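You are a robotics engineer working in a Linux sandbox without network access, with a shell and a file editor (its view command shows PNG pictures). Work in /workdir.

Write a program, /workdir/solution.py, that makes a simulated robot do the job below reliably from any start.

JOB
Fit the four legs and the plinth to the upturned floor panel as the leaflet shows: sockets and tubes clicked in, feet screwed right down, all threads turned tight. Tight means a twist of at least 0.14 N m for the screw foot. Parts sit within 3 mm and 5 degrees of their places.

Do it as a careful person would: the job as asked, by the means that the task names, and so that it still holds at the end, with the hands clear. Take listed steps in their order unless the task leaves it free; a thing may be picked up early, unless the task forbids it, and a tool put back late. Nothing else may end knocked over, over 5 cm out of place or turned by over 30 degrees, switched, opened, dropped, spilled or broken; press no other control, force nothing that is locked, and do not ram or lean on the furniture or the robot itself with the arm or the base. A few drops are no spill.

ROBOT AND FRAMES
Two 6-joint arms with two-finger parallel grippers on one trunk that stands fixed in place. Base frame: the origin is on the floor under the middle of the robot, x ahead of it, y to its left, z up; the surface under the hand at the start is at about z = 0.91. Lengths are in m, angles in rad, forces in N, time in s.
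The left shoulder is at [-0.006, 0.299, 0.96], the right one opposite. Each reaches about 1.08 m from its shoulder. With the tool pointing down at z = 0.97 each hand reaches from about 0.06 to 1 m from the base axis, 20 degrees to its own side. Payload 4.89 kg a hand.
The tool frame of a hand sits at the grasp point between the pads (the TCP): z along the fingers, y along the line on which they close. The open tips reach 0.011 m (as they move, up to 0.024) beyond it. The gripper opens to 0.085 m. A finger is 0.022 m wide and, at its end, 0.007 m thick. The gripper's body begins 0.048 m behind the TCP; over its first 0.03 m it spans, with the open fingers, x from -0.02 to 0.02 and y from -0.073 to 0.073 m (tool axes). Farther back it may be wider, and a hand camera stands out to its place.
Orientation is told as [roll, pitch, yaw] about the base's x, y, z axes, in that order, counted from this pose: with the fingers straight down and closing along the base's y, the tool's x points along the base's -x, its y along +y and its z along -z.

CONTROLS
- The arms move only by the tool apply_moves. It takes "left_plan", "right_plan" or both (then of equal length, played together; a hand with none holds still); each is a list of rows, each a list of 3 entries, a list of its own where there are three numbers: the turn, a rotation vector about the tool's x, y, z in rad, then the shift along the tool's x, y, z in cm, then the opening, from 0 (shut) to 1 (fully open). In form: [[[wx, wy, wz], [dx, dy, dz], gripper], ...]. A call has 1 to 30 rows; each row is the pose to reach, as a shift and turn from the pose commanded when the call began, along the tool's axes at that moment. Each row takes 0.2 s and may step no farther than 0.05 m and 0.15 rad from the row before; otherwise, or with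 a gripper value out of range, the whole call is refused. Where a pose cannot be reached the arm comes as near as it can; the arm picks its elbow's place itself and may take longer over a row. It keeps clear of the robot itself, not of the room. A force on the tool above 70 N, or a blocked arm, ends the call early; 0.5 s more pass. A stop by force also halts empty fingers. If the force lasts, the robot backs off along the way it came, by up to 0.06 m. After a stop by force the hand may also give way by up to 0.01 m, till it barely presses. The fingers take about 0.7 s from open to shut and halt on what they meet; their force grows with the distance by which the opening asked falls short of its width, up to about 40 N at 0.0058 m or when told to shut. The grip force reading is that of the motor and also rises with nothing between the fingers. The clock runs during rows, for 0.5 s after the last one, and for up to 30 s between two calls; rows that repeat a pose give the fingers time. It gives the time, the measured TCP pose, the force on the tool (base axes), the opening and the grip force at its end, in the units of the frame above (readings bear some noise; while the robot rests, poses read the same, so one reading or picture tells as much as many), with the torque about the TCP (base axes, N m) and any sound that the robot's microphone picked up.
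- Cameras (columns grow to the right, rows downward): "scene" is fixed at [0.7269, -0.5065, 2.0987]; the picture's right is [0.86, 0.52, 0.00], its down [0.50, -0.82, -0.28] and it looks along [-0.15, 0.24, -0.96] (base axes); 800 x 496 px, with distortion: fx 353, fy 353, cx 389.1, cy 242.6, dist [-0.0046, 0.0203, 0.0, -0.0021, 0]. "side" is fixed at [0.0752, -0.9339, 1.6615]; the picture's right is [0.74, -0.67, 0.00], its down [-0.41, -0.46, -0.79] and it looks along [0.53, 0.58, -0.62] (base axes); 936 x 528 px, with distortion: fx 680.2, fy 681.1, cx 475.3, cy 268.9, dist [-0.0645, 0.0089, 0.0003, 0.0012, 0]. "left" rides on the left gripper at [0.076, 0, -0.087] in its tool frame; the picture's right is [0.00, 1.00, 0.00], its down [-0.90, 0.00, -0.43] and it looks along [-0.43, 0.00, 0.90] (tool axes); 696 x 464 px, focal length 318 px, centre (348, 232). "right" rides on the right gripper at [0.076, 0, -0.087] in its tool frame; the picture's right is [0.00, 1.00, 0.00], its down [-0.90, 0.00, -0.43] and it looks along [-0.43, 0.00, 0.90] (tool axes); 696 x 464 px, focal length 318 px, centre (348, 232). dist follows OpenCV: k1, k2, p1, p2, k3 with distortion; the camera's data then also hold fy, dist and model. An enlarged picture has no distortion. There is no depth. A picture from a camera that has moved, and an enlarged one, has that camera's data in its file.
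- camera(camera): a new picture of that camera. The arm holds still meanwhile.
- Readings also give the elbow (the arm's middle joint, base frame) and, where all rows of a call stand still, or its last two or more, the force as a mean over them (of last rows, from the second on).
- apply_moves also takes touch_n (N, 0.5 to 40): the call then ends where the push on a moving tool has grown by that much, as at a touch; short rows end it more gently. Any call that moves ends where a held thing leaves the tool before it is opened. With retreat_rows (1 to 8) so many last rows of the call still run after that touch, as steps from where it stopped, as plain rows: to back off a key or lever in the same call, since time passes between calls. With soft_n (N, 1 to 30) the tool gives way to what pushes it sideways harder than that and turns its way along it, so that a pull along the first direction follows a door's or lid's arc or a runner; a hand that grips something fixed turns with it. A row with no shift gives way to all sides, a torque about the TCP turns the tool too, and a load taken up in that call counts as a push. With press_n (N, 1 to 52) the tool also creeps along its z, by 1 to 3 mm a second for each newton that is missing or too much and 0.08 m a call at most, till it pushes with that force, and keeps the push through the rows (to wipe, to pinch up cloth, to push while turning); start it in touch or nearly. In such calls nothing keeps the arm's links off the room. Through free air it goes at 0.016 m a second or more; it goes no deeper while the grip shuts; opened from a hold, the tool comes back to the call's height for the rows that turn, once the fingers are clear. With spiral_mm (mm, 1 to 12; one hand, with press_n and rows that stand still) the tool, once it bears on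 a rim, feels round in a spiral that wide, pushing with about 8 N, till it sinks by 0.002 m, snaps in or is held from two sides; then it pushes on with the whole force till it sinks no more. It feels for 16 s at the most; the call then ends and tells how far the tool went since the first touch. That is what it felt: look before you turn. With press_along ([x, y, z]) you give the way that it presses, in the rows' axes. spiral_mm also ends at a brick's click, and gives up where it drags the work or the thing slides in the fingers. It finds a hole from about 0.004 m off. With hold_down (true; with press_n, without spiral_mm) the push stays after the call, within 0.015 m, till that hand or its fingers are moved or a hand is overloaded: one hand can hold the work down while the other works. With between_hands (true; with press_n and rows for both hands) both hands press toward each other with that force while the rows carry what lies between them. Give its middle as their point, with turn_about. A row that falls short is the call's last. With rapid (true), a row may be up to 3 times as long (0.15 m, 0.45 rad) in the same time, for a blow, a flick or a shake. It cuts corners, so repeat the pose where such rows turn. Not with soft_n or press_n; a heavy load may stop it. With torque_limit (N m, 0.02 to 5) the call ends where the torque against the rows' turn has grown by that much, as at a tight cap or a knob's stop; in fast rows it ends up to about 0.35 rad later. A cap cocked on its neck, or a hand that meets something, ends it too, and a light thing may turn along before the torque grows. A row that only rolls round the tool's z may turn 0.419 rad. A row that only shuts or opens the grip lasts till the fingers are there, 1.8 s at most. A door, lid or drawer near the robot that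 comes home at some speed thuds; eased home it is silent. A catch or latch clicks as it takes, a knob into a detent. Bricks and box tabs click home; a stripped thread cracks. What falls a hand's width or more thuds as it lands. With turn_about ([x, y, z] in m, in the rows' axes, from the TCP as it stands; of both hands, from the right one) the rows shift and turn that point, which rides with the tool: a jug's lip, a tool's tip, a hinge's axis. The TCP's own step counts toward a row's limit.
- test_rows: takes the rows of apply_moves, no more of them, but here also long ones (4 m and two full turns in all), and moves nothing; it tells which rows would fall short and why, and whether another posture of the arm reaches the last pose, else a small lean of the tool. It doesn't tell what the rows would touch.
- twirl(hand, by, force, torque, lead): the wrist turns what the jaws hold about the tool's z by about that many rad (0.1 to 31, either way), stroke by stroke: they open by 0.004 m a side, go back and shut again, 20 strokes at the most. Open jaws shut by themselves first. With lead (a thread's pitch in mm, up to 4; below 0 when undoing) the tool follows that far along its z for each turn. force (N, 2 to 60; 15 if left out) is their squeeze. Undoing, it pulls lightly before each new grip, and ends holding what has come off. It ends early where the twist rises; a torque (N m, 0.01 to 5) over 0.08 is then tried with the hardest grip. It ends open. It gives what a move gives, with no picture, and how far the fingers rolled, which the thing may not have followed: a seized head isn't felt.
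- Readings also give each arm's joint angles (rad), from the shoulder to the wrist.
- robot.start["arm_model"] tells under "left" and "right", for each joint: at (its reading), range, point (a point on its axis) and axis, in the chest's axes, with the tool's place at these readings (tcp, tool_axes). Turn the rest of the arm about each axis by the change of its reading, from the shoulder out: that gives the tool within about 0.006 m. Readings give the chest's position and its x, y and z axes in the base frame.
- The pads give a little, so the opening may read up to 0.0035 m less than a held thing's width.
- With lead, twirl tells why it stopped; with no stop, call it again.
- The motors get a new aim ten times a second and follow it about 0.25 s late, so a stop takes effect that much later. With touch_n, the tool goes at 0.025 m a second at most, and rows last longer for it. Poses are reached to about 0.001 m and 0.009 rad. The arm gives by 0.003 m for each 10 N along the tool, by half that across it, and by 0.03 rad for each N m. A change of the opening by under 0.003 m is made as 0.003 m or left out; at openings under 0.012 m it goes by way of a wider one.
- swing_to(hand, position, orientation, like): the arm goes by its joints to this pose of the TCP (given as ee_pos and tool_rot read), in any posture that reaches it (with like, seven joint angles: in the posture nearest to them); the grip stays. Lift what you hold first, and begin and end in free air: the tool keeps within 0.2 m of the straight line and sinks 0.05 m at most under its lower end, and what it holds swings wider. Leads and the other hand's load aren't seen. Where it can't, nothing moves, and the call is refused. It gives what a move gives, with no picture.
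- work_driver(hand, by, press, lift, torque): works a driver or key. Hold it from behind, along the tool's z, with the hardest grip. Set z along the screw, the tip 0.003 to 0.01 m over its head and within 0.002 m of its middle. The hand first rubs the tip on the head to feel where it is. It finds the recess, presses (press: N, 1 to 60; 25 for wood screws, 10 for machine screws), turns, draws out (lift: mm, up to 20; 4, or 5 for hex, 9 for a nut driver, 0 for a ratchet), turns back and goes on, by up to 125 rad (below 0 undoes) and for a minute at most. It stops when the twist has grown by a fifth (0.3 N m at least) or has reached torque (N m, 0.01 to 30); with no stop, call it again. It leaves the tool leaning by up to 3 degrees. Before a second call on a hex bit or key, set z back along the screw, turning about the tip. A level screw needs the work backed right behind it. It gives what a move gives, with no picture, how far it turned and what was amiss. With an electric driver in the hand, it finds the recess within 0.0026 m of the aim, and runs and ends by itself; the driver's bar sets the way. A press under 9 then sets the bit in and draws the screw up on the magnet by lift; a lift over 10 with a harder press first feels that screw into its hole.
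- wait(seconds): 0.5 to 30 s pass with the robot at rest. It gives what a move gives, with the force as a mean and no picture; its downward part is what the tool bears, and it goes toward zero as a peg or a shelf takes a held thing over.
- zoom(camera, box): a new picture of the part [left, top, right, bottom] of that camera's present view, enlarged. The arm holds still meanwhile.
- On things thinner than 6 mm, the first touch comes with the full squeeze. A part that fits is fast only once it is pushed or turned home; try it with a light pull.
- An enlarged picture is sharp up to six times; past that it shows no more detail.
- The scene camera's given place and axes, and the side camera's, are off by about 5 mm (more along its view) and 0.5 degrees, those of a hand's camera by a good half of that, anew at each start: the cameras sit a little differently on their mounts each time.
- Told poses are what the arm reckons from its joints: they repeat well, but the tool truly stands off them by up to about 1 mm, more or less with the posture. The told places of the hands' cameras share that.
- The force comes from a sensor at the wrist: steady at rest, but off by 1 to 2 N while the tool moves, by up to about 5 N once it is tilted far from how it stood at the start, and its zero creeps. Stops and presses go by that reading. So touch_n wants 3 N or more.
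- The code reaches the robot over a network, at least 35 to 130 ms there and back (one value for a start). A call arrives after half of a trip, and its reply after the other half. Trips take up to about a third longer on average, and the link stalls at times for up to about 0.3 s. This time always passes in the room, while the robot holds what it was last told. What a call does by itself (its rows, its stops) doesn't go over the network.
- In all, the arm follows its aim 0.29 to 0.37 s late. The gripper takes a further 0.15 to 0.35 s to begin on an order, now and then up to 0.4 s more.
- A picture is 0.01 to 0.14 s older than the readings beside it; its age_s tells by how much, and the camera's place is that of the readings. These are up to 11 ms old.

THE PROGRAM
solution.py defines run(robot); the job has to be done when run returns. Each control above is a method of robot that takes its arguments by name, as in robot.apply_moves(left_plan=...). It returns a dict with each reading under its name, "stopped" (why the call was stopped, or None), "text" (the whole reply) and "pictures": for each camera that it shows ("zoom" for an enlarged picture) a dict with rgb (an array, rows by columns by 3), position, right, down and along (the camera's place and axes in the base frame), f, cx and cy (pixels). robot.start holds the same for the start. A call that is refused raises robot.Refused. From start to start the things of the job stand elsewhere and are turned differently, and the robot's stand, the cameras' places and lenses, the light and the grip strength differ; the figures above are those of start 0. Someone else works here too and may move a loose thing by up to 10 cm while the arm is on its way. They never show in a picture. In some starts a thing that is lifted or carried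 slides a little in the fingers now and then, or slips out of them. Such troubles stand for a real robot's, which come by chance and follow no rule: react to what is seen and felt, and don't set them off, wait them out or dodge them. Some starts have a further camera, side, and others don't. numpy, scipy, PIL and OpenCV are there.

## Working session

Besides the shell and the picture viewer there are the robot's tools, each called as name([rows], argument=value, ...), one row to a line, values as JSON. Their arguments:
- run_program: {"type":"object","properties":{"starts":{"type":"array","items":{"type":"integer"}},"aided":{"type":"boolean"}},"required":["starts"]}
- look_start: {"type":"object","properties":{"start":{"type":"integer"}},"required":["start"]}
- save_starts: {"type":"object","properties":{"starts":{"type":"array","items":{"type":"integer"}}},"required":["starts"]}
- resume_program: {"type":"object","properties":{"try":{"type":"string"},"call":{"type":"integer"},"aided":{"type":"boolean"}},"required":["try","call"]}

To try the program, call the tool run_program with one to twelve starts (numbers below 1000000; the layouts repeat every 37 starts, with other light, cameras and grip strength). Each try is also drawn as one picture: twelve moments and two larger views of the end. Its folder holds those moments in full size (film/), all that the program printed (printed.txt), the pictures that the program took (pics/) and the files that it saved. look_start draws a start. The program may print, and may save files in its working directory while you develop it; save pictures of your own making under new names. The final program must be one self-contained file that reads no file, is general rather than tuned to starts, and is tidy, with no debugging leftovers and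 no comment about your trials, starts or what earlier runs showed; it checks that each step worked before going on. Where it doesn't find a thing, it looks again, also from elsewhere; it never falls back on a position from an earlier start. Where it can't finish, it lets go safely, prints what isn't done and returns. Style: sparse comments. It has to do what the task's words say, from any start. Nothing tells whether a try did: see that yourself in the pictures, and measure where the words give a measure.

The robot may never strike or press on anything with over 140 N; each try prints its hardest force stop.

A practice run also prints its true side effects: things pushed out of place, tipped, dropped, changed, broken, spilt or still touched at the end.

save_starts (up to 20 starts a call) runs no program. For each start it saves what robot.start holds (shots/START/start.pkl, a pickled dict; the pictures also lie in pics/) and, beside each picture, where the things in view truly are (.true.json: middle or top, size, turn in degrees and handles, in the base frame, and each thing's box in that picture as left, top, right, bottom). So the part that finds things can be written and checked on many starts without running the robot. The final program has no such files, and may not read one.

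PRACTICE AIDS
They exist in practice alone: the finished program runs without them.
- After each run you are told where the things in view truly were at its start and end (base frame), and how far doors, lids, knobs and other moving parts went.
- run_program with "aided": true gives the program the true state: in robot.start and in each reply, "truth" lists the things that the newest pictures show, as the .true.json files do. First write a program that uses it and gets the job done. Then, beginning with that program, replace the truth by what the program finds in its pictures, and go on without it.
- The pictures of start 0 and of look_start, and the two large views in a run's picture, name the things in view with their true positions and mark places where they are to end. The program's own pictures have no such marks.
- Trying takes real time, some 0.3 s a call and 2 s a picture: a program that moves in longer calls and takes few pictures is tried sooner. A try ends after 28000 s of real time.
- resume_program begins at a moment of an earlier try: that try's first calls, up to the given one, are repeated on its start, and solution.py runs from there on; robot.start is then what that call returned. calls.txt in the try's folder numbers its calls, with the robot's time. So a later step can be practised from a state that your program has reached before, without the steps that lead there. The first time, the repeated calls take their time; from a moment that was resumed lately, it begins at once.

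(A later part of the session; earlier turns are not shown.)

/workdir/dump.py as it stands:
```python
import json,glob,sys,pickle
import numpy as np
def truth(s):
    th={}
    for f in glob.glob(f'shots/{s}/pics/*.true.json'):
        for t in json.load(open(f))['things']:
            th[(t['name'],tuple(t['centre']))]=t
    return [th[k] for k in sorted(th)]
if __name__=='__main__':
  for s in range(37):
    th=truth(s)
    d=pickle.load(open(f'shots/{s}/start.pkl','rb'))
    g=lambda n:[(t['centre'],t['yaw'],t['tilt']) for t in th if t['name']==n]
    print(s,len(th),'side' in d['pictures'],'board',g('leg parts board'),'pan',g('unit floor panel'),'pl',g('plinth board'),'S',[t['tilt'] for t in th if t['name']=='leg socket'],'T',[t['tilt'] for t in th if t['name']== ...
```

```bash
cd /workdir && ls && wc -l src/*.py && grep -n "0.92" src/c_vision.py
```

```text
__pycache__
bak
build.sh
det.sh
dev
dump.py
ed.py
final.sh
lg.sh
lint.py
mk_pl.py
mk_sv.py
mont.py
near.py
off.py
pics
pl
res.sh
runs
rv.py
shots
solution.py
src
start0
sv
sv.sh
t_97.py
t_97b.py
t_det.py
t_far.py
t_ins.py
t_lab.py
t_lean.py
t_lo.py
t_meet.py
t_ms.py
t_pan.py
t_park.py
t_pix.py
t_pl.py
t_pl2.py
t_pl3.py
t_pl4.py
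t_plan.py
t_plan2.py
t_plan3.py
t_pls.py
t_ring.py
t_rs.py
t_st.py
t_st2.py
t_sv.py
t_tight.py
t_tight2.py
t_tight3.py
t_tight4.py
t_tmp.py
t_tone.py
t_top.py
t_tr.py
t_v.py
t_when.py
t_x.py
   200 src/a_geometry.py
   161 src/b_arms.py
   491 src/c_vision.py
   235 src/d_cell.py
   163 src/e_survey.py
   343 src/f_parts.py
   149 src/g_feet.py
   421 src/h_plinth.py
    86 src/z_job.py
  2249 total
434:                b.shape is shape and b.T[:3, 2] @ T[:3, 2] > 0.92 for _, b in near):
```

```bash
cd /workdir && cat src/c_vision.py
```

```text
# ---------------------------------------------------------------- pictures

CAMERA = pose((0.076, 0, -0.087), axes(np.array([-0.4309, 0, 0.9024]), EY))

# How a thing's edge shows on the way out: weights of brightening, darkening and warming.
TONES = {'hole': (14, -14, 0), 'dark': (13, 8, 16), 'grey': (0, 0, 20), 'board': (8, 8, 20)}


def nudge(T, change):
    return T @ pose(change[:3]) @ turn(change[3:])


class Picture:
    def __init__(self, data, arm=None, other=None):
        self.rgb = data['rgb'].astype(np.float32)
        self.size = np.array(self.rgb.shape[1::-1])
        self.f = np.array([data['f'], data.get('fy', data['f'])])
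        self.centre = np.array([data['cx'], data['cy']]) - 0.5
        self.dist = data.get('dist')
        self.told = pose(data['position'], axes(np.array(data['along']), np.array(data['right'])))
        self.arm = arm
        self.aim(arm.lens if arm else np.zeros(6))
        self.fingers = np.zeros(self.rgb.shape[:2], np.uint8)
        if arm:
            self.mask_fingers(self.told @ inv(CAMERA), arm.gap)
        if other:
            self.mask_fingers(other.T, other.gap)
            for ball in np.concatenate(other.balls(other.T, other.gap)):
                if ball[3] > 0.0105 and (ball[:3] - self.eye) @ self.T[:3, 2] > ball[3]:
                    circle = heading(np.arange(12) * np.pi / 6) @ axes(ball[:3] - self.eye, self.T[:3, 0]).T
                    self.paint(self.fingers, ball[:3] + ball[3] * circle)

    def mask_fingers(self, tool, gap):
        for side in (1, -1):
            balls = finger_balls(gap, side)
            boxes = balls[:, None, :3] + grid([-1, 1], [-1, 1], [-1, 1]) * (balls[:, None, 3:] + 0.0015)
            for group in (boxes[:27], boxes[[12, 14, 24, 26, 27, 28]], boxes[27:]):
                self.paint(self.fingers, place(tool, group.reshape(-1, 3)))
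        self.paint(self.fingers, place(tool, Solid((0, 0, -0.064), (0.021, 0.06, 0.009)).corners))

    def aim(self, lens):
        self.T = nudge(self.told, lens)
        self.eye = self.T[:3, 3]

    def project(self, points):
        v = (points - self.eye) @ self.T[:3, :3]
        xy = v[..., :2] / np.maximum(v[..., 2:], 0.01)
        if self.dist is not None:
            k1, k2, p1, p2, k3 = self.dist
            r2 = np.minimum((xy * xy).sum(-1, keepdims=True), 2)
            xy = xy * (1 + r2 * (k1 + r2 * (k2 + r2 * k3)) + 2 * (xy @ [p2, p1])[..., None]) + r2 * [p2, p1]
        return xy * self.f + self.centre

    def scale(self, point):
        return self.f[0] / max((point - self.eye) @ self.T[:3, 2], 0.02)

    def paint(self, mask, corners):
        uv = np.clip(self.project(corners), -4000, 4000)
        cv2.fillConvexPoly(mask, cv2.convexHull((uv * 16).astype(np.int32)), 1, shift=4)

    def cover(self, bodies):
        mask = np.zeros_like(self.fingers)
        for body in bodies:
            for piece in body.shape.pieces:
                self.paint(mask, place(body.T, piece))
        return mask

    def pick(self, image, uv, outside=0):
        u, v = np.rint(uv[..., 0]).astype(int), np.rint(uv[..., 1]).astype(int)
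        inside = (u >= 0) & (v >= 0) & (u < self.size[0]) & (v < self.size[1])
        return np.where(inside, image[v * inside, u * inside], outside)

    def sample(self, image, uv):
        return cv2.remap(image, uv.astype(np.float32), None, cv2.INTER_LINEAR, borderMode=cv2.BORDER_REPLICATE)

    def shows(self, points):
        return self.pick(self.fingers, self.project(points), 1) == 0

    @cached_property
    def warmth(self):
        """Red over blue: high on wood, low on everything that belongs to the job."""
        smooth = np.log(cv2.GaussianBlur(self.rgb, (0, 0), 1.2) + 6)
        return smooth[..., 0] - smooth[..., 2]

    @cached_property
    def light(self):
        return np.log(cv2.GaussianBlur(self.rgb.mean(2), (0, 0), 0.8) + 40)

    def outline(self, body):
        """Points on the body's outline, and its outward direction there in the picture."""
        points, normals = [np.zeros((0, 3))], [np.zeros((0, 2))]
        if body.shape.facing and body.shape.facing * unit(self.eye - body.middle) @ body.T[:3, 2] < 0.25:
            return points[0], normals[0]
        for piece in body.shape.pieces:
            corners = place(body.T, piece)
            uv = self.project(corners)
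            hull = cv2.convexHull(uv.astype(np.float32), returnPoints=False)[:, 0]
            side = uv[np.roll(hull, -1)] - uv[hull]
            length = np.r_[0, np.cumsum(norm(side, axis=1))]
            count = int(np.clip(length[-1] / 3, 4, 240))
            marks = (np.arange(count) + 0.5) * length[-1] / count
            i = np.clip(np.searchsorted(length, marks) - 1, 0, len(hull) - 1)
            t = ((marks - length[i]) / np.maximum(length[i + 1] - length[i], 1e-9))[:, None]
            points.append(corners[hull[i]] * (1 - t) + corners[np.roll(hull, -1)[i]] * t)
            normals.append(unit(side[i][:, ::-1] * [1, -1]))
        points, normals = np.concatenate(points), np.concatenate(normals)
        if len(body.shape.pieces) == 1:
            return points, normals
        free = self.pick(self.cover([body]), self.project(points) + 2.5 * normals) == 0
        return points[free], normals[free]

    def in_view(self, points, normals, hidden, screens):
        """Which outline points are clear of the hidden pixels and not behind one of the screens."""
        uv = self.project(points)
        free = np.all([self.pick(hidden, uv + offset * normals, 1) == 0 for offset in (-3, 0, 4)], 0)
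        rays = points + np.geomspace(0.006, 0.11, 10)[:, None, None] * unit(self.eye - points)
        for body in screens:
            free &= body.distance(rays).min(0) > 0
        return free

    def edges(self, body, hidden, reach, screens=()):
        """Outline points in view, their normals, how far out the edge lies (px) and how clear it is."""
        points, normals = self.outline(body)
        free = self.in_view(points, normals, hidden, screens)
        points, normals = points[free], normals[free]
        if len(points) < 5:
            return None
        offsets = span(reach + 1, 0.5)
        across = self.project(points)[:, None] + offsets[:, None] * normals[:, None]
        light, warmth = (p[:, 2:] - p[:, :-2] for p in (self.sample(self.light, across), self.sample(self.warmth, across)))
        brighter, darker, warmer = TONES[body.shape.tone]
        rise, offsets = np.where(light > 0, brighter, -darker) * light + warmer * warmth, offsets[1:-1]
        peaks = (rise[:, 1:-1] >= rise[:, :-2]) & (rise[:, 1:-1] > rise[:, 2:])
        best = 1 + (peaks * rise[:, 1:-1].clip(0) * np.exp(-(offsets[1:-1] / reach) ** 2)).argmax(1)
        before, top, after = (rise[np.arange(len(best)), best + k] for k in (-1, 0, 1))
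        found = offsets[best] + np.clip(0.25 * (after - before) / np.maximum(2 * top - before - after, 1e-6), -0.5, 0.5)
        return points, normals, found, np.clip(top, 0, 1) * peaks.any(1)


def robust_step(J, offsets, weights, drift, spread, scatter):
    """The change that explains the offsets best, with outliers discounted and a prior spread."""
    J, step = J * spread, np.zeros(len(spread))
    for width in (3 * scatter, 1.5 * scatter, scatter, scatter):
        w = weights / (1 + ((offsets - J @ step) / width) ** 2) / 2
        step = np.linalg.solve(J.T @ (J * w[:, None]) + np.eye(len(spread)), J.T @ (w * offsets) - drift / spread)
    return step * spread


def edge_slopes(picture, points, normals, frame):
    """How far the outline moves outward in the picture for each shift and turn in the frame."""
    directions = frame[:3, :3].T[:, None]
    moves = np.concatenate([np.broadcast_to(directions, (3, len(points), 3)), np.cross(directions, points - frame[:3, 3])])
    return ((picture.project(points + 1e-5 * moves) - picture.project(points)) * normals).sum(-1).T / 1e-5


def fit(pictures, shapes, T, spread, others=(), reaches=(0.008, 0.005, 0.003, 0.002), frame=None):
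    """Moves the shapes' pose onto their edges; gives it and the share of the outline that agrees.

    spread: how far the pose may shift along and turn about the frame's axes.
    """
    if frame is None:
        frame = pose(place(T, shapes[0].middle[None])[0])
    offset, drift, spread = inv(frame) @ T, np.zeros(6), np.maximum(spread, 1e-6)
    hidden = [p.fingers | p.cover(b for b in others if b.shape.tone == 'dark') for p in pictures]
    screens = [b for b in others if b.shape.tone != 'dark']
    shapes = list(shapes) + shapes[0].mouths
    agreement = 0
    for reach in reaches:
        T, rows = nudge(frame, drift) @ offset, []
        for picture, mask in zip(pictures, hidden):
            pixels = float(np.clip(reach * picture.scale(frame[:3, 3]), 2, 30))
            for shape in shapes:
                darker = [Body(s, T) for s in shapes if s.tone == 'dark' and shape is BOARD]
                found = picture.edges(Body(shape, T), mask | picture.cover(darker) if darker else mask, pixels, screens)
                if found:
                    J = edge_slopes(picture, found[0], found[1], pose(drift[:3] @ frame[:3, :3].T) @ frame)
                    rows.append(np.c_[J, found[2], found[3], np.full(len(J), max(pixels / 4, 0.6))])
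        if not rows:
            return T, 0
        rows = np.concatenate(rows)
        step = robust_step(rows[:, :6], rows[:, 6], rows[:, 7], drift, spread, rows[:, 8])
        drift = drift + step
        miss = rows[:, 6] - rows[:, :6] @ step
        agreement = (rows[:, 7] * np.exp(-0.5 * (miss / (2 * rows[:, 8])) ** 2)).sum() / (len(rows) + 10)
    return nudge(frame, drift) @ offset, agreement


def best_fit(fits):
    return max(fits, key=lambda f: f[1])


def calibrate(pictures, panel):
    """Finds how each hand camera sits on its mount, together with the panel, from the holes."""
    arms = list(dict.fromkeys(p.arm for p in pictures))
    spread = np.r_[[0.01, 0.01, 1e-6, 1e-6, 1e-6, 0.03], np.tile([0.003] * 3 + [0.006] * 3, len(arms))]
    drift = np.zeros(len(spread))
    for shape, reach in [(PANEL, 12), (PANEL, 8), (PANEL, 5), (BORES, 5), (BORES, 3), (BORES, 2), (BORES, 2)]:
        blocks = []
        for picture in pictures:
            found = picture.edges(Body(shape, nudge(panel, drift[:6])), picture.fingers, reach)
            if found:
                J, column = np.zeros((len(found[0]), len(spread))), 6 + 6 * arms.index(picture.arm)
                J[:, :6] = edge_slopes(picture, found[0], found[1], panel)
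                J[:, column:column + 6] = -edge_slopes(picture, found[0], found[1], picture.T)
                blocks.append(np.c_[J, found[2], found[3]])
        if not blocks:
            return panel, 0
        rows = np.concatenate(blocks)
        bias = np.median(rows[:, -2]) if shape is BORES else 0
        drift += robust_step(rows[:, :-2], rows[:, -2] - bias, rows[:, -1], drift, spread, reach / 4)
        for i, arm in enumerate(arms):
            arm.lens = drift[6 + 6 * i:12 + 6 * i].copy()
        for picture in pictures:
            picture.aim(picture.arm.lens)
    return nudge(panel, drift[:6]), np.mean(rows[:, -1] * (np.abs(rows[:, -2] - bias) < 1))


def plate_scores(pictures, corner, sides, poses, band, shade=0.0):
    """How well a grey rectangle in each pose stands out against wood: by being cooler or, with shade, darker."""
    t = np.linspace(0.06, 0.94, 10)[:, None]
    a, b = np.array(sides)
    rim = corner + np.array([t * a, t * a + b, t * b, t * b + a])
    outward = np.array([-unit(b), unit(b), -unit(a), unit(a)])[:, None] * band
    scores = np.zeros(len(poses))
    for p in pictures:
        tone = np.where(p.fingers, np.nan, p.warmth + shade * p.light)
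        for part in np.array_split(np.arange(len(poses)), 1 + len(poses) // 4000):
            inner, outer = (p.pick(tone, p.project(place(poses[part], (rim + k * outward).reshape(-1, 3))), np.nan)
                            for k in (-1, 1))
            scores[part] += np.nan_to_num(np.clip((outer - inner) / 0.3, -1, 1)).mean(1) / len(pictures)
    return scores


def plate_search(pictures, corner, sides, poses, band, shade=0.0):
    scores = plate_scores(pictures, corner, sides, poses, band, shade)
    return poses[scores.argmax()], scores.max()


def layouts(T, dx, dy, yaw):
    g = grid(dx, dy, yaw)
    return pose(T[:3, 3] + g * [1, 1, 0]) @ turn(EZ, g[:, 2]) @ pose(R=T[:3, :3])


def find_panel(pictures, near, reach, swing):
    corner, sides = np.array([-0.150, -0.182, 0]), (0.300 * EX, 0.364 * EY)
    T, _ = plate_search(pictures, corner, sides,
                        layouts(near, span(reach, 0.015), span(reach, 0.015), span(swing, 0.1)), 0.016)
    T, score = plate_search(pictures, corner, sides,
                            layouts(T, span(0.015, 0.003), span(0.015, 0.003), span(0.1, 0.02)), 0.007)
    return T, score


def blue_bar(pictures, panel):
    """How much bluer than the panel the place of the bar beside FRONT is."""
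    strip = grid(np.arange(0.110, 0.145, 0.001), np.r_[-0.14:-0.06:0.005, 0.06:0.14:0.005], [0])
    total = 0
    for p in pictures:
        uv = p.project(place(panel, strip))
        warmth = np.where(p.shows(place(panel, strip)), p.pick(p.warmth, uv), 0).reshape(35, -1)
        total += (np.median(warmth, 0) - warmth.min(0)).mean()
    return total


def find_tray(pictures, panel):
    """The tray lies about under the panel; its holders show as light blocks with dark holes."""
    holes = grid([0.123, -0.098], [0.26, 0.35, -0.26, -0.35], [0.017])
    rims = holes[:, None] + heading(np.arange(8) * np.pi / 4) * 0.019
    poses = layouts(pose(panel[:3, 3] * [1, 1, 0] + TRAY_Z * EZ), span(0.11, 0.003), span(0.11, 0.003), span(0.06, 0.015))
    ground = grid(span(0.36, 0.002), span(0.54, 0.002), [0])
    views = []
    for p in pictures:
        points = ground + panel[:3, 3]
        red = np.log(p.pick(cv2.GaussianBlur(p.rgb[..., 0], (0, 0), 1), p.project(points)) + 8)
        red = red.reshape(361, -1).astype(np.float32)
        ring = np.min([np.roll(red, d, (0, 1)) for d in np.rint((rims[0] - holes[0])[:, :2] / 0.002).astype(int)], 0)
        views.append(np.where(p.shows(points).reshape(red.shape), np.clip(ring - red, 0, 0.5), 0))
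    spots = cv2.GaussianBlur(np.sum(views, 0), (0, 0), 2)
    cells = np.rint((place(poses, holes)[..., :2] - panel[:2, 3] + [0.36, 0.54]) / 0.002).astype(int)
    scores = np.sqrt(spots[cells[..., 0], cells[..., 1]]).sum(1)
    return poses[(scores - 3 * norm(poses[:, :2, 3] - panel[:2, 3], axis=1)).argmax()]


def find_leaflet(pictures, panel):
    lean = turn(EY, 0.42)
    corner, sides = -0.21 * EY, (0.42 * EY, 0.29 * lean[:3, 2])
    near = pose(panel[:3, 3] * [1, 1, 0] + [0.35, -0.5, TABLE_Z]) @ turn(EZ, -0.2)
    T, _ = plate_search(pictures, corner, sides, layouts(near, span(0.22, 0.015), span(0.22, 0.015), span(0.6, 0.08)), 0.02)
    return T @ lean


def inward(mask):
    return cv2.distanceTransform(mask.astype(np.uint8), cv2.DIST_L2, 3)


def dark_depth(picture, ground, known):
    """How far each pixel lies inside a patch that may be a part (px, below 0 outside, nan if unknown)."""
    scale = picture.scale(ground.mean(0))
    free = (picture.fingers | picture.cover(b for b in known if b.shape.tone == 'dark')) == 0
    seen = picture.pick(picture.warmth, picture.project(ground[picture.shows(ground)]))
    cool = free & (picture.warmth < (np.percentile(seen, 80) if len(seen) else 0.5) - 0.25)
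    backdrop = cool & (inward(inward(cool) < 0.04 * scale) < 0.046 * scale)
    light = np.log(cv2.GaussianBlur(picture.rgb.mean(2), (0, 0), 1) + 5)
    regions = [free & (inward(picture.cover([body]) == 0) < 2.5) for body in known if body.shape is PANEL]
    grey = np.any(regions, 0)
    wood, tone, size = (free & ~backdrop & ~grey).astype(np.float32), light + 6 * picture.warmth, (int(0.15 * scale) | 1,) * 2
    patch = tone < cv2.blur(tone * wood, size) / (cv2.blur(wood, size) + 1e-6) - 0.9
    for region in regions:
        if region.any():
            shade = np.median(light[region]) - light
            dark = region & (shade > np.clip(0.5 * cv2.dilate(shade, np.ones((int(0.025 * scale) | 1,) * 2)), 0.45, 0.8))
            patch[region] = inward(inward(~dark) < 0.008 * scale)[region] > 0.008 * scale - 1
    patch = cv2.morphologyEx((patch & free).astype(np.uint8), cv2.MORPH_OPEN, np.ones((3, 3)))
    patch = cv2.morphologyEx(patch, cv2.MORPH_CLOSE, np.ones((5, 5)))
    depth = inward(patch) - inward(patch == 0)
    return np.where(free & (grey | ~backdrop), depth - 0.5 * np.sign(depth), np.nan)


def attitudes(shape):
    """Poses with the shape's middle at the origin and its axis in all directions."""
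    steps = [(0, 1, 2), (25, 8, 2), (47, 12, 2), (70, 16, 2), (90, 18, 2), (110, 16, 2), (145, 8, 2), (180, 1, 2)]
    if shape is TUBE:
        steps = [(0, 1, 2), (90, 18, 1), (60, 12, 2)]
    directions = np.concatenate([leaning(rad(np.full(n, tilt)), np.arange(n) * half_turns * np.pi / n)
                                 for tilt, n, half_turns in steps])
    return pose(R=axes(directions, np.array([0.83, 0.55, 0.07]))) @ pose(-shape.middle)


def guesses(pictures, depths, seed, shape):
    """The attitudes and places near the seed whose outlines follow the patches best."""
    poses = attitudes(shape)
    corners = place(poses, shape.corners)
    reach = (0.025, 0.01) if shape is TUBE else (0.015, 0.015)
    bearings = turn(EZ, np.arctan2(poses[:, 1, 2], poses[:, 0, 2]))
    shifts = place(bearings, grid(span(reach[0], 0.005), span(reach[1], 0.005), [0, 0.008, 0.017, 0.026]))
    middles = seed * [1, 1, 0] + (TABLE_Z - corners[..., 2].min(1))[:, None] * EZ
    corners = corners + middles[:, None]
    cost = np.zeros(shifts.shape[:2])
    for picture, depth in zip(pictures, depths):
        extreme = (picture.project(corners) @ heading(np.arange(16) * np.pi / 8)[:, :2].T).argmax(1)
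        rim = np.take_along_axis(corners, extreme[..., None], 1)
        if shape is TUBE:
            rim = np.concatenate([rim, (rim + np.roll(rim, 1, 1)) / 2], 1)
        inside = picture.pick(depth, picture.project(rim[:, None] + shifts[:, :, None]), np.nan) / picture.scale(seed)
        cost += np.nan_to_num(np.where(inside > 0, np.minimum(inside, 0.005), np.minimum(-inside, 0.012)), nan=0.003).mean(-1)
    return [(cost[i, k] / len(pictures), shape, pose(middles[i] + shifts[i, k]) @ poses[i])
            for i, k in enumerate(cost.argmin(1))]


def fit_part(pictures, part, others, reaches=(0.009, 0.006, 0.004, 0.002)):
    T, agreement = fit(pictures, [part.shape], part.T, [0.01, 0.01, 0.01, 0.25, 0.25, 0], others, reaches,
                       part.T @ pose(part.shape.middle))
    return Body(part.shape, T), agreement


def refit_part(pictures, part, shapes, others):
    """The best fit at the part's place, tried for each of the shapes from all attitudes."""
    starts = [part] + [Body(shape, pose(part.middle) @ T) for shape in shapes for T in attitudes(shape)]
    return best_fit(fit_part(pictures, start, others) for start in starts)


def by_rings(pictures, tube, others=()):
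    """The tube turned and slid so that its three light rings are at the top end, and how clear they are."""
    marks = np.arange(-0.02, 0.134, 0.0005)
    response = np.zeros(len(marks))
    for picture in pictures:
        eye = place(inv(tube.T), picture.eye[None])[0]
        around = 0.0155 * heading(np.arctan2(eye[1], eye[0]) + span(0.7, 0.1))
        uv = picture.project(place(tube.T, around[:, None] + marks[:, None] * EZ))
        seen = picture.pick(picture.fingers | picture.cover(b for b in others if b.shape.tone == 'dark'), uv, 1) == 0
        light = picture.sample(np.log(picture.rgb.mean(2) + 10), uv)
        profile = np.where(seen.sum(0) > 4, (light * seen).sum(0) / seen.sum(0).clip(1), np.nan)
        rings, gaps, beside = ([np.roll(profile, k) for k in ks] for ks in ((-8, 0, 8), (-4, 4), (-13, 13)))
        contrast = np.nan_to_num(np.min(rings, 0) - (np.mean(gaps, 0) + np.max(beside, 0)) / 2).clip(0, 0.25)
        response += np.max([np.roll(contrast, k) - 0.005 * abs(k) for k in range(-3, 4)], 0) / len(pictures)
    near_end = np.abs(np.abs(marks - tube.shape.middle[2]) - 0.0473) < 0.022
    best = (response * near_end).argmax()
    flip = turn(EX, np.pi * (marks[best] < tube.shape.middle[2]))
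    return Body(TUBE, tube.T @ along(EZ, marks[best]) @ flip @ along(EZ, 0.0097 - TUBE.height)), response[best]


def filling(pictures, depths, part, others):
    """The share of the part's outline that has a dark patch inside it and none outside."""
    marks = []
    for picture, depth in zip(pictures, depths):
        points, normals = picture.outline(part)
        uv, step = picture.project(points), 0.004 * picture.scale(part.middle) * normals
        inner, outer = (np.nan_to_num(np.sign(picture.pick(depth, uv + k * step, np.nan))) for k in (-1, 1))
        outer[picture.pick(picture.cover(b for b in others if b.shape.tone == 'dark'), uv + step) > 0] = -1
        free = picture.in_view(points, normals, picture.fingers, [b for b in others if b.shape.tone != 'dark'])
        marks.append(np.where(free, np.where(inner < 0, -1, inner * (1 - outer) / 2), 0.2))
    return np.concatenate(marks).mean()


def overlap(a, b):
    balls = a.shape.balls
    return -(b.distance(place(a.T, balls[:, :3])) - balls[:, 3]).min()


def standing_tubes(pictures, depths, ground, known):
    """Fits of upright tubes. These mirror the wood low down, so they are sought by their upper halves."""
    points = ground[:, None] + np.array([0.07, 0.09, 0.11, 0.11])[:, None] * EZ
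    inside = np.array([p.pick(d, p.project(points), np.nan) / p.scale(points.mean((0, 1))) for p, d in zip(pictures, depths)])
    thick, fits = np.nan_to_num(inside.clip(-0.006, 0.011), nan=0.003).mean((0, 2)), []
    while len(fits) < 5 and thick.max() > 0.006:
        foot = ground[thick.argmax()]
        thick[norm(ground - foot, axis=1) < 0.025] = 0
        fits.append(fit_part(pictures, Body(TUBE, pose(foot)), known))
    return [(tube, agreement) for tube, agreement in fits if agreement > 0.6]


def find_parts(pictures, centre, half, known):
    """The loose parts within that distance of the centre, each with a score."""
    ground = centre * [1, 1, 0] + grid(span(half[0], 0.004), span(half[1], 0.004), [TRAY_Z])
    depths = [dark_depth(p, ground[::7], known) for p in pictures]
    points = ground[:, None] + np.array([0.006, 0.018, 0.03, 0.045])[:, None] * EZ
    inside = np.array([p.pick(d, p.project(points), np.nan) / p.scale(centre) for p, d in zip(pictures, depths)])
    thick = np.where((~np.isnan(inside)).sum(0) >= 2, np.nan_to_num(inside, nan=1).min(0), 0)
    points, thick, found = points[thick > 0.008], thick[thick > 0.008], []
    apart = np.all([b.distance(points) > 0.004 for b in known if b.shape is not TRAY], 0)
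    points, thick = points[apart], thick[apart]
    for _ in range(60):
        if not len(points):
            break
        seed = points[thick.argmax()]
        apart = norm((points - seed)[:, :2], axis=1) > 0.02
        points, thick = points[apart], thick[apart]
        found += [g for shape in PARTS for g in sorted(guesses(pictures, depths, seed, shape), key=lambda g: g[0])[:6]]
    tried, fits = [], standing_tubes(pictures, depths, ground, known)
    for cost, shape, T in sorted(found, key=lambda g: g[0]):
        part = Body(shape, T)
        near = [(c, b) for c, b in tried if norm(b.middle - part.middle) < 0.022]
        if cost > min([0.0048] + [c + 0.0013 for c, _ in near]) or len(near) >= 8 or any(
                b.shape is shape and b.T[:3, 2] @ T[:3, 2] > 0.92 for _, b in near):
            continue
        tried.append((cost, part))
        fits.append(fit_part(pictures, part, known))
    scored = [(agreement + filling(pictures, depths, part, known), part) for part, agreement in fits]
    parts, doubtful = [], []
    for score, part in sorted(scored, key=lambda s: -s[0]):
        if part.shape is not TUBE and 0.6 < score < 1.3 and all(overlap(part, b) < 0.006 for b in parts + doubtful):
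            doubtful.append(part)
            part = refit_part(pictures, part, (SOCKET, FOOT), known + parts)[0]
        if all(overlap(part, b) < 0.006 for b in parts + known if b.shape is not TRAY):
            parts.append(part)
    scored = []
    for part in parts:
        others = known + [b for b in parts if b is not part]
        ringed, clear = by_rings(pictures, part, others) if part.shape is TUBE else (part, 1)
        part, agreement = fit_part(pictures, ringed if clear > 0.03 else part, others, (0.003, 0.002, 0.002))
        scored.append((agreement + filling(pictures, depths, part, others) - 0.4 * (clear < 0.03), part))
    return scored


def fit_plinth(pictures, T, others, spread=(0.01, 0.01, 0, 0, 0, 0.05), reaches=(0.016, 0.012, 0.008, 0.005, 0.003, 0.002)):
    """The plinth's pose, and how well both its outline and its clips agree."""
    T, agreement = fit(pictures, PLINTH, T, spread, others, reaches)
    return T, min(agreement, fit(pictures, PLINTH[1:], T, np.full(6, 0.001), others + [Body(BOARD, T)], (0.003, 0.002))[1])


def find_plinth(pictures, centre, floors, reach, others):
    """The upright plinth near that place on one of the floors, whichever way it faces, and how well it agrees."""
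    corner, sides, fits = -0.2 * EY, (0.4 * EY, BOARD_TOP * EZ), []
    poses = layouts(pose((*centre[:2], floors[0])), span(reach, 0.015), span(reach, 0.02), span(0.45, 0.075))
    scores = [plate_scores(pictures, corner, sides, poses, 0.02, shade) for shade in (0, 0.6)]
    for i in (0, 1, 0, 1, 0, 1):
        board = poses[scores[i].argmax()]
        for score in scores:
            score[norm(poses[:, :3, 3] - board[:3, 3], axis=1) < 0.025] = -1
        board, _ = plate_search(pictures, corner, sides,
                                layouts(board, span(0.016, 0.004), span(0.02, 0.005), span(0.08, 0.02)), 0.01, 0.6 * i)
        fits += [fit_plinth(pictures, at_height(board, z) @ turn(EZ, angle) @ along(EX, -BOARD_X), others)
                 for z in floors for angle in (0, np.pi)]
        if best_fit(fits)[1] > 0.45:
            break
    return best_fit(fits)


def fit_leaning(pictures, T, others, spread=(0.01, 0.01, 0.003, 0.01, 0.05, 0.05)):
    frame = pose(Body(BOARD, T).middle, upright(T)[:3, :3])
    return fit(pictures, [BOARD], T, spread, others, (0.012, 0.008, 0.005, 0.003, 0.002), frame)


def find_leaning(pictures, centre, reach, others):
    """The plinth where it has toppled away from the robot and hides the clips that it leans on."""
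    corner, sides = (BOARD_X + BOARD_WIDTH / 2) * EX - 0.2 * EY, (0.4 * EY, BOARD_TOP * EZ)
    spot, lean = pose((*centre[:2], TABLE_Z)), turn(EZ, np.pi) @ along(EX, -BOARD_X) @ tipping(ON_CLIPS)
    for ranges, band in (((span(reach, 0.015), span(reach, 0.02), span(0.45, 0.075)), 0.02),
                         ((span(0.016, 0.004), span(0.02, 0.005), span(0.08, 0.02)), 0.01)):
        spot = plate_search(pictures, corner, sides, layouts(spot, *ranges) @ lean, band)[0] @ inv(lean)
    return fit_leaning(pictures, spot @ lean, others)
```

```bash
cd /workdir && cat t_sv.py sv.sh t_97b.py; cat /tmp/sv1.txt | head -70
```

```text
from rv import *
import sys,os
from dump import truth
NAME={'leg socket':SOCKET,'leg tube':TUBE,'screw foot':FOOT}
def pic(e):
    j0=job_of(e['state']); d=dict(e['data']); d['rgb']=cv2.imdecode(d['rgb'],1); a=[a for a in j0.arms if a.name==e['cam']][0]
    return Picture(d,a,j0.other(a))
def load_sv(s):
    d=pickle.load(open('sv/%03d.pkl'%s,'rb')); j=job_of(d['state']); j.loose=[]
    return j,[[pic(e) for e in d[k]] for k in 'LR'],[t for t in truth(s%37) if t['name'] in NAME]
if __name__=='__main__':
  S=sorted(int(f[:3]) for f in os.listdir('sv'))
  S=S[int(sys.argv[1][1])::2] if sys.argv[1][0]=='h' else list(map(int,sys.argv[1:]))
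  for s in S:
    j,sides,tr=load_sv(s); t0=time.time()
    for a,ps in zip(j.arms,sides): j.list_parts(ps,j.panel[:3,3]+.38*a.side*EY)
    out=[]; used=set(); scs=[]
    for t in tr:
        b=min(j.loose,key=lambda b:norm(b.middle-t['centre'])); e=1e3*norm(b.middle-t['centre'])
        tilt=np.degrees(np.arccos(b.T[2,2].clip(-1,1))); et=min(abs(tilt-t['tilt']),abs(180-tilt-t['tilt']) if b.shape is TUBE else 999)
        if e<20: used.add(id(b))
        if e>=20: out.append(f"MISS {t['name'].split()[1]}{t['centre']} t{t['tilt']}")
        elif b.shape is not NAME[t['name']] or e>5 or et>8: out.append(f"off {t['name'].split()[1]}{t['centre']} t{t['tilt']}>{b.shape.name} e{e:.0f} t{tilt:.0f} s{b.score:.1f}")
        else: scs.append(b.score)
    out+=[f'EXTRA {b.shape.name}{b.middle.round(2).tolist()} s{b.score:.1f}' for b in j.loose if id(b) not in used]
    print(s,f'{time.time()-t0:.0f}s min{min(scs):.1f}',*out,flush=True)
OMP_NUM_THREADS=1 python3 t_sv.py h0 > /tmp/a.txt & OMP_NUM_THREADS=1 python3 t_sv.py h1 > /tmp/b.txt; wait; sort -n /tmp/a.txt /tmp/b.txt > $1; grep -E 'MISS|off|EXTRA' $1; wc -l $1; awk '{s+=$2} END{print s/NR}' $1
from t_sv import *
s=97; c=np.array([0.765, -0.569, 0.932])
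j,sides,tr=load_sv(s); ps=sides[1]; centre=j.panel[:3,3]-.38*EY; known=j.scenery()
G=find_parts.__globals__; _g=guesses
def g(p,d,seed,shape):
    out=_g(p,d,seed,shape)
    if shape is TUBE and norm((seed-c)[:2])<.05:
        print('seed',(1e3*(seed-c)).round())
        for cost,_,T in sorted(out,key=lambda g:g[0])[:8]:
            part=Body(TUBE,T); b,ag=fit_part(p,part,known)
            print('  %.4f t%.0f az%.0f'%(cost,np.degrees(np.arccos(T[2,2])),np.degrees(np.arctan2(T[1,2],T[0,2]))),(1e3*(part.middle-c)).round(),'->t%.0f az%.0f'%(np.degrees(np.arccos(b.T[2,2])),np.degrees(np.arctan2(b.T[1,2],b.T[0,2]))),(1e3*(b.middle-c)).round(),round(ag,2),round(filling(p,d,b,known),2))
    return out
G['guesses']=g
find_parts(ps,centre,(.28,.21),known)
0 35s min1.5
3 30s min1.4
8 33s min0.9
11 38s min1.6 off socket[0.637, -0.42, 0.94] t0>socket e9 t156 s1.5 off foot[0.916, -0.313, 0.945] t0>foot e10 t29 s1.6
23 58s min1.4
28 26s min1.4
30 21s min1.5
38 38s min0.9
39 32s min1.4
40 23s min1.4
43 17s min1.5
44 40s min1.4
46 35s min1.2
47 22s min1.2
48 18s min1.5 off socket[0.637, -0.42, 0.94] t0>socket e6 t153 s1.4 off foot[0.916, -0.313, 0.945] t0>foot e3 t8 s1.6
49 27s min0.9
60 53s min1.2
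62 14s min1.5 off foot[0.797, 0.343, 0.945] t0>foot e7 t23 s1.7
64 38s min1.1
65 28s min1.4
66 20s min1.2
69 31s min1.4
77 24s min1.5
80 15s min1.4
82 30s min0.9
84 34s min1.3
85 30s min1.5 off socket[0.637, -0.42, 0.94] t0>socket e4 t157 s1.5
87 26s min1.3
88 28s min1.5
97 31s min1.5 off tube[0.765, -0.569, 0.932] t84>tube e10 t71 s0.9
99 21s min1.1
102 40s min1.3
103 26s min1.2
106 29s min1.4
115 18s min1.5
116 32s min1.5
121 27s min1.2 MISS foot[0.88, 0.365, 0.929] t71
122 32s min1.5 off foot[0.916, -0.313, 0.945] t0>foot e3 t8 s1.6
126 30s min1.6
127 22s min1.5
128 15s min1.4
129 46s min1.5 MISS foot[0.774, -0.376, 0.929] t71
130 35s min1.4
131 24s min1.4
132 22s min1.4 off socket[0.592, -0.391, 0.947] t0>socket e3 t149 s1.5
133 17s min1.4
135 22s min0.9
139 30s min1.5
140 20s min1.2
148 29s min1.1
150 31s min1.1
175 30s min1.3 off tube[0.685, 0.495, 0.926] t90>tube e6 t90 s0.7
179 18s min1.1 MISS foot[0.824, -0.304, 0.929] t71
183 25s min1.4
```

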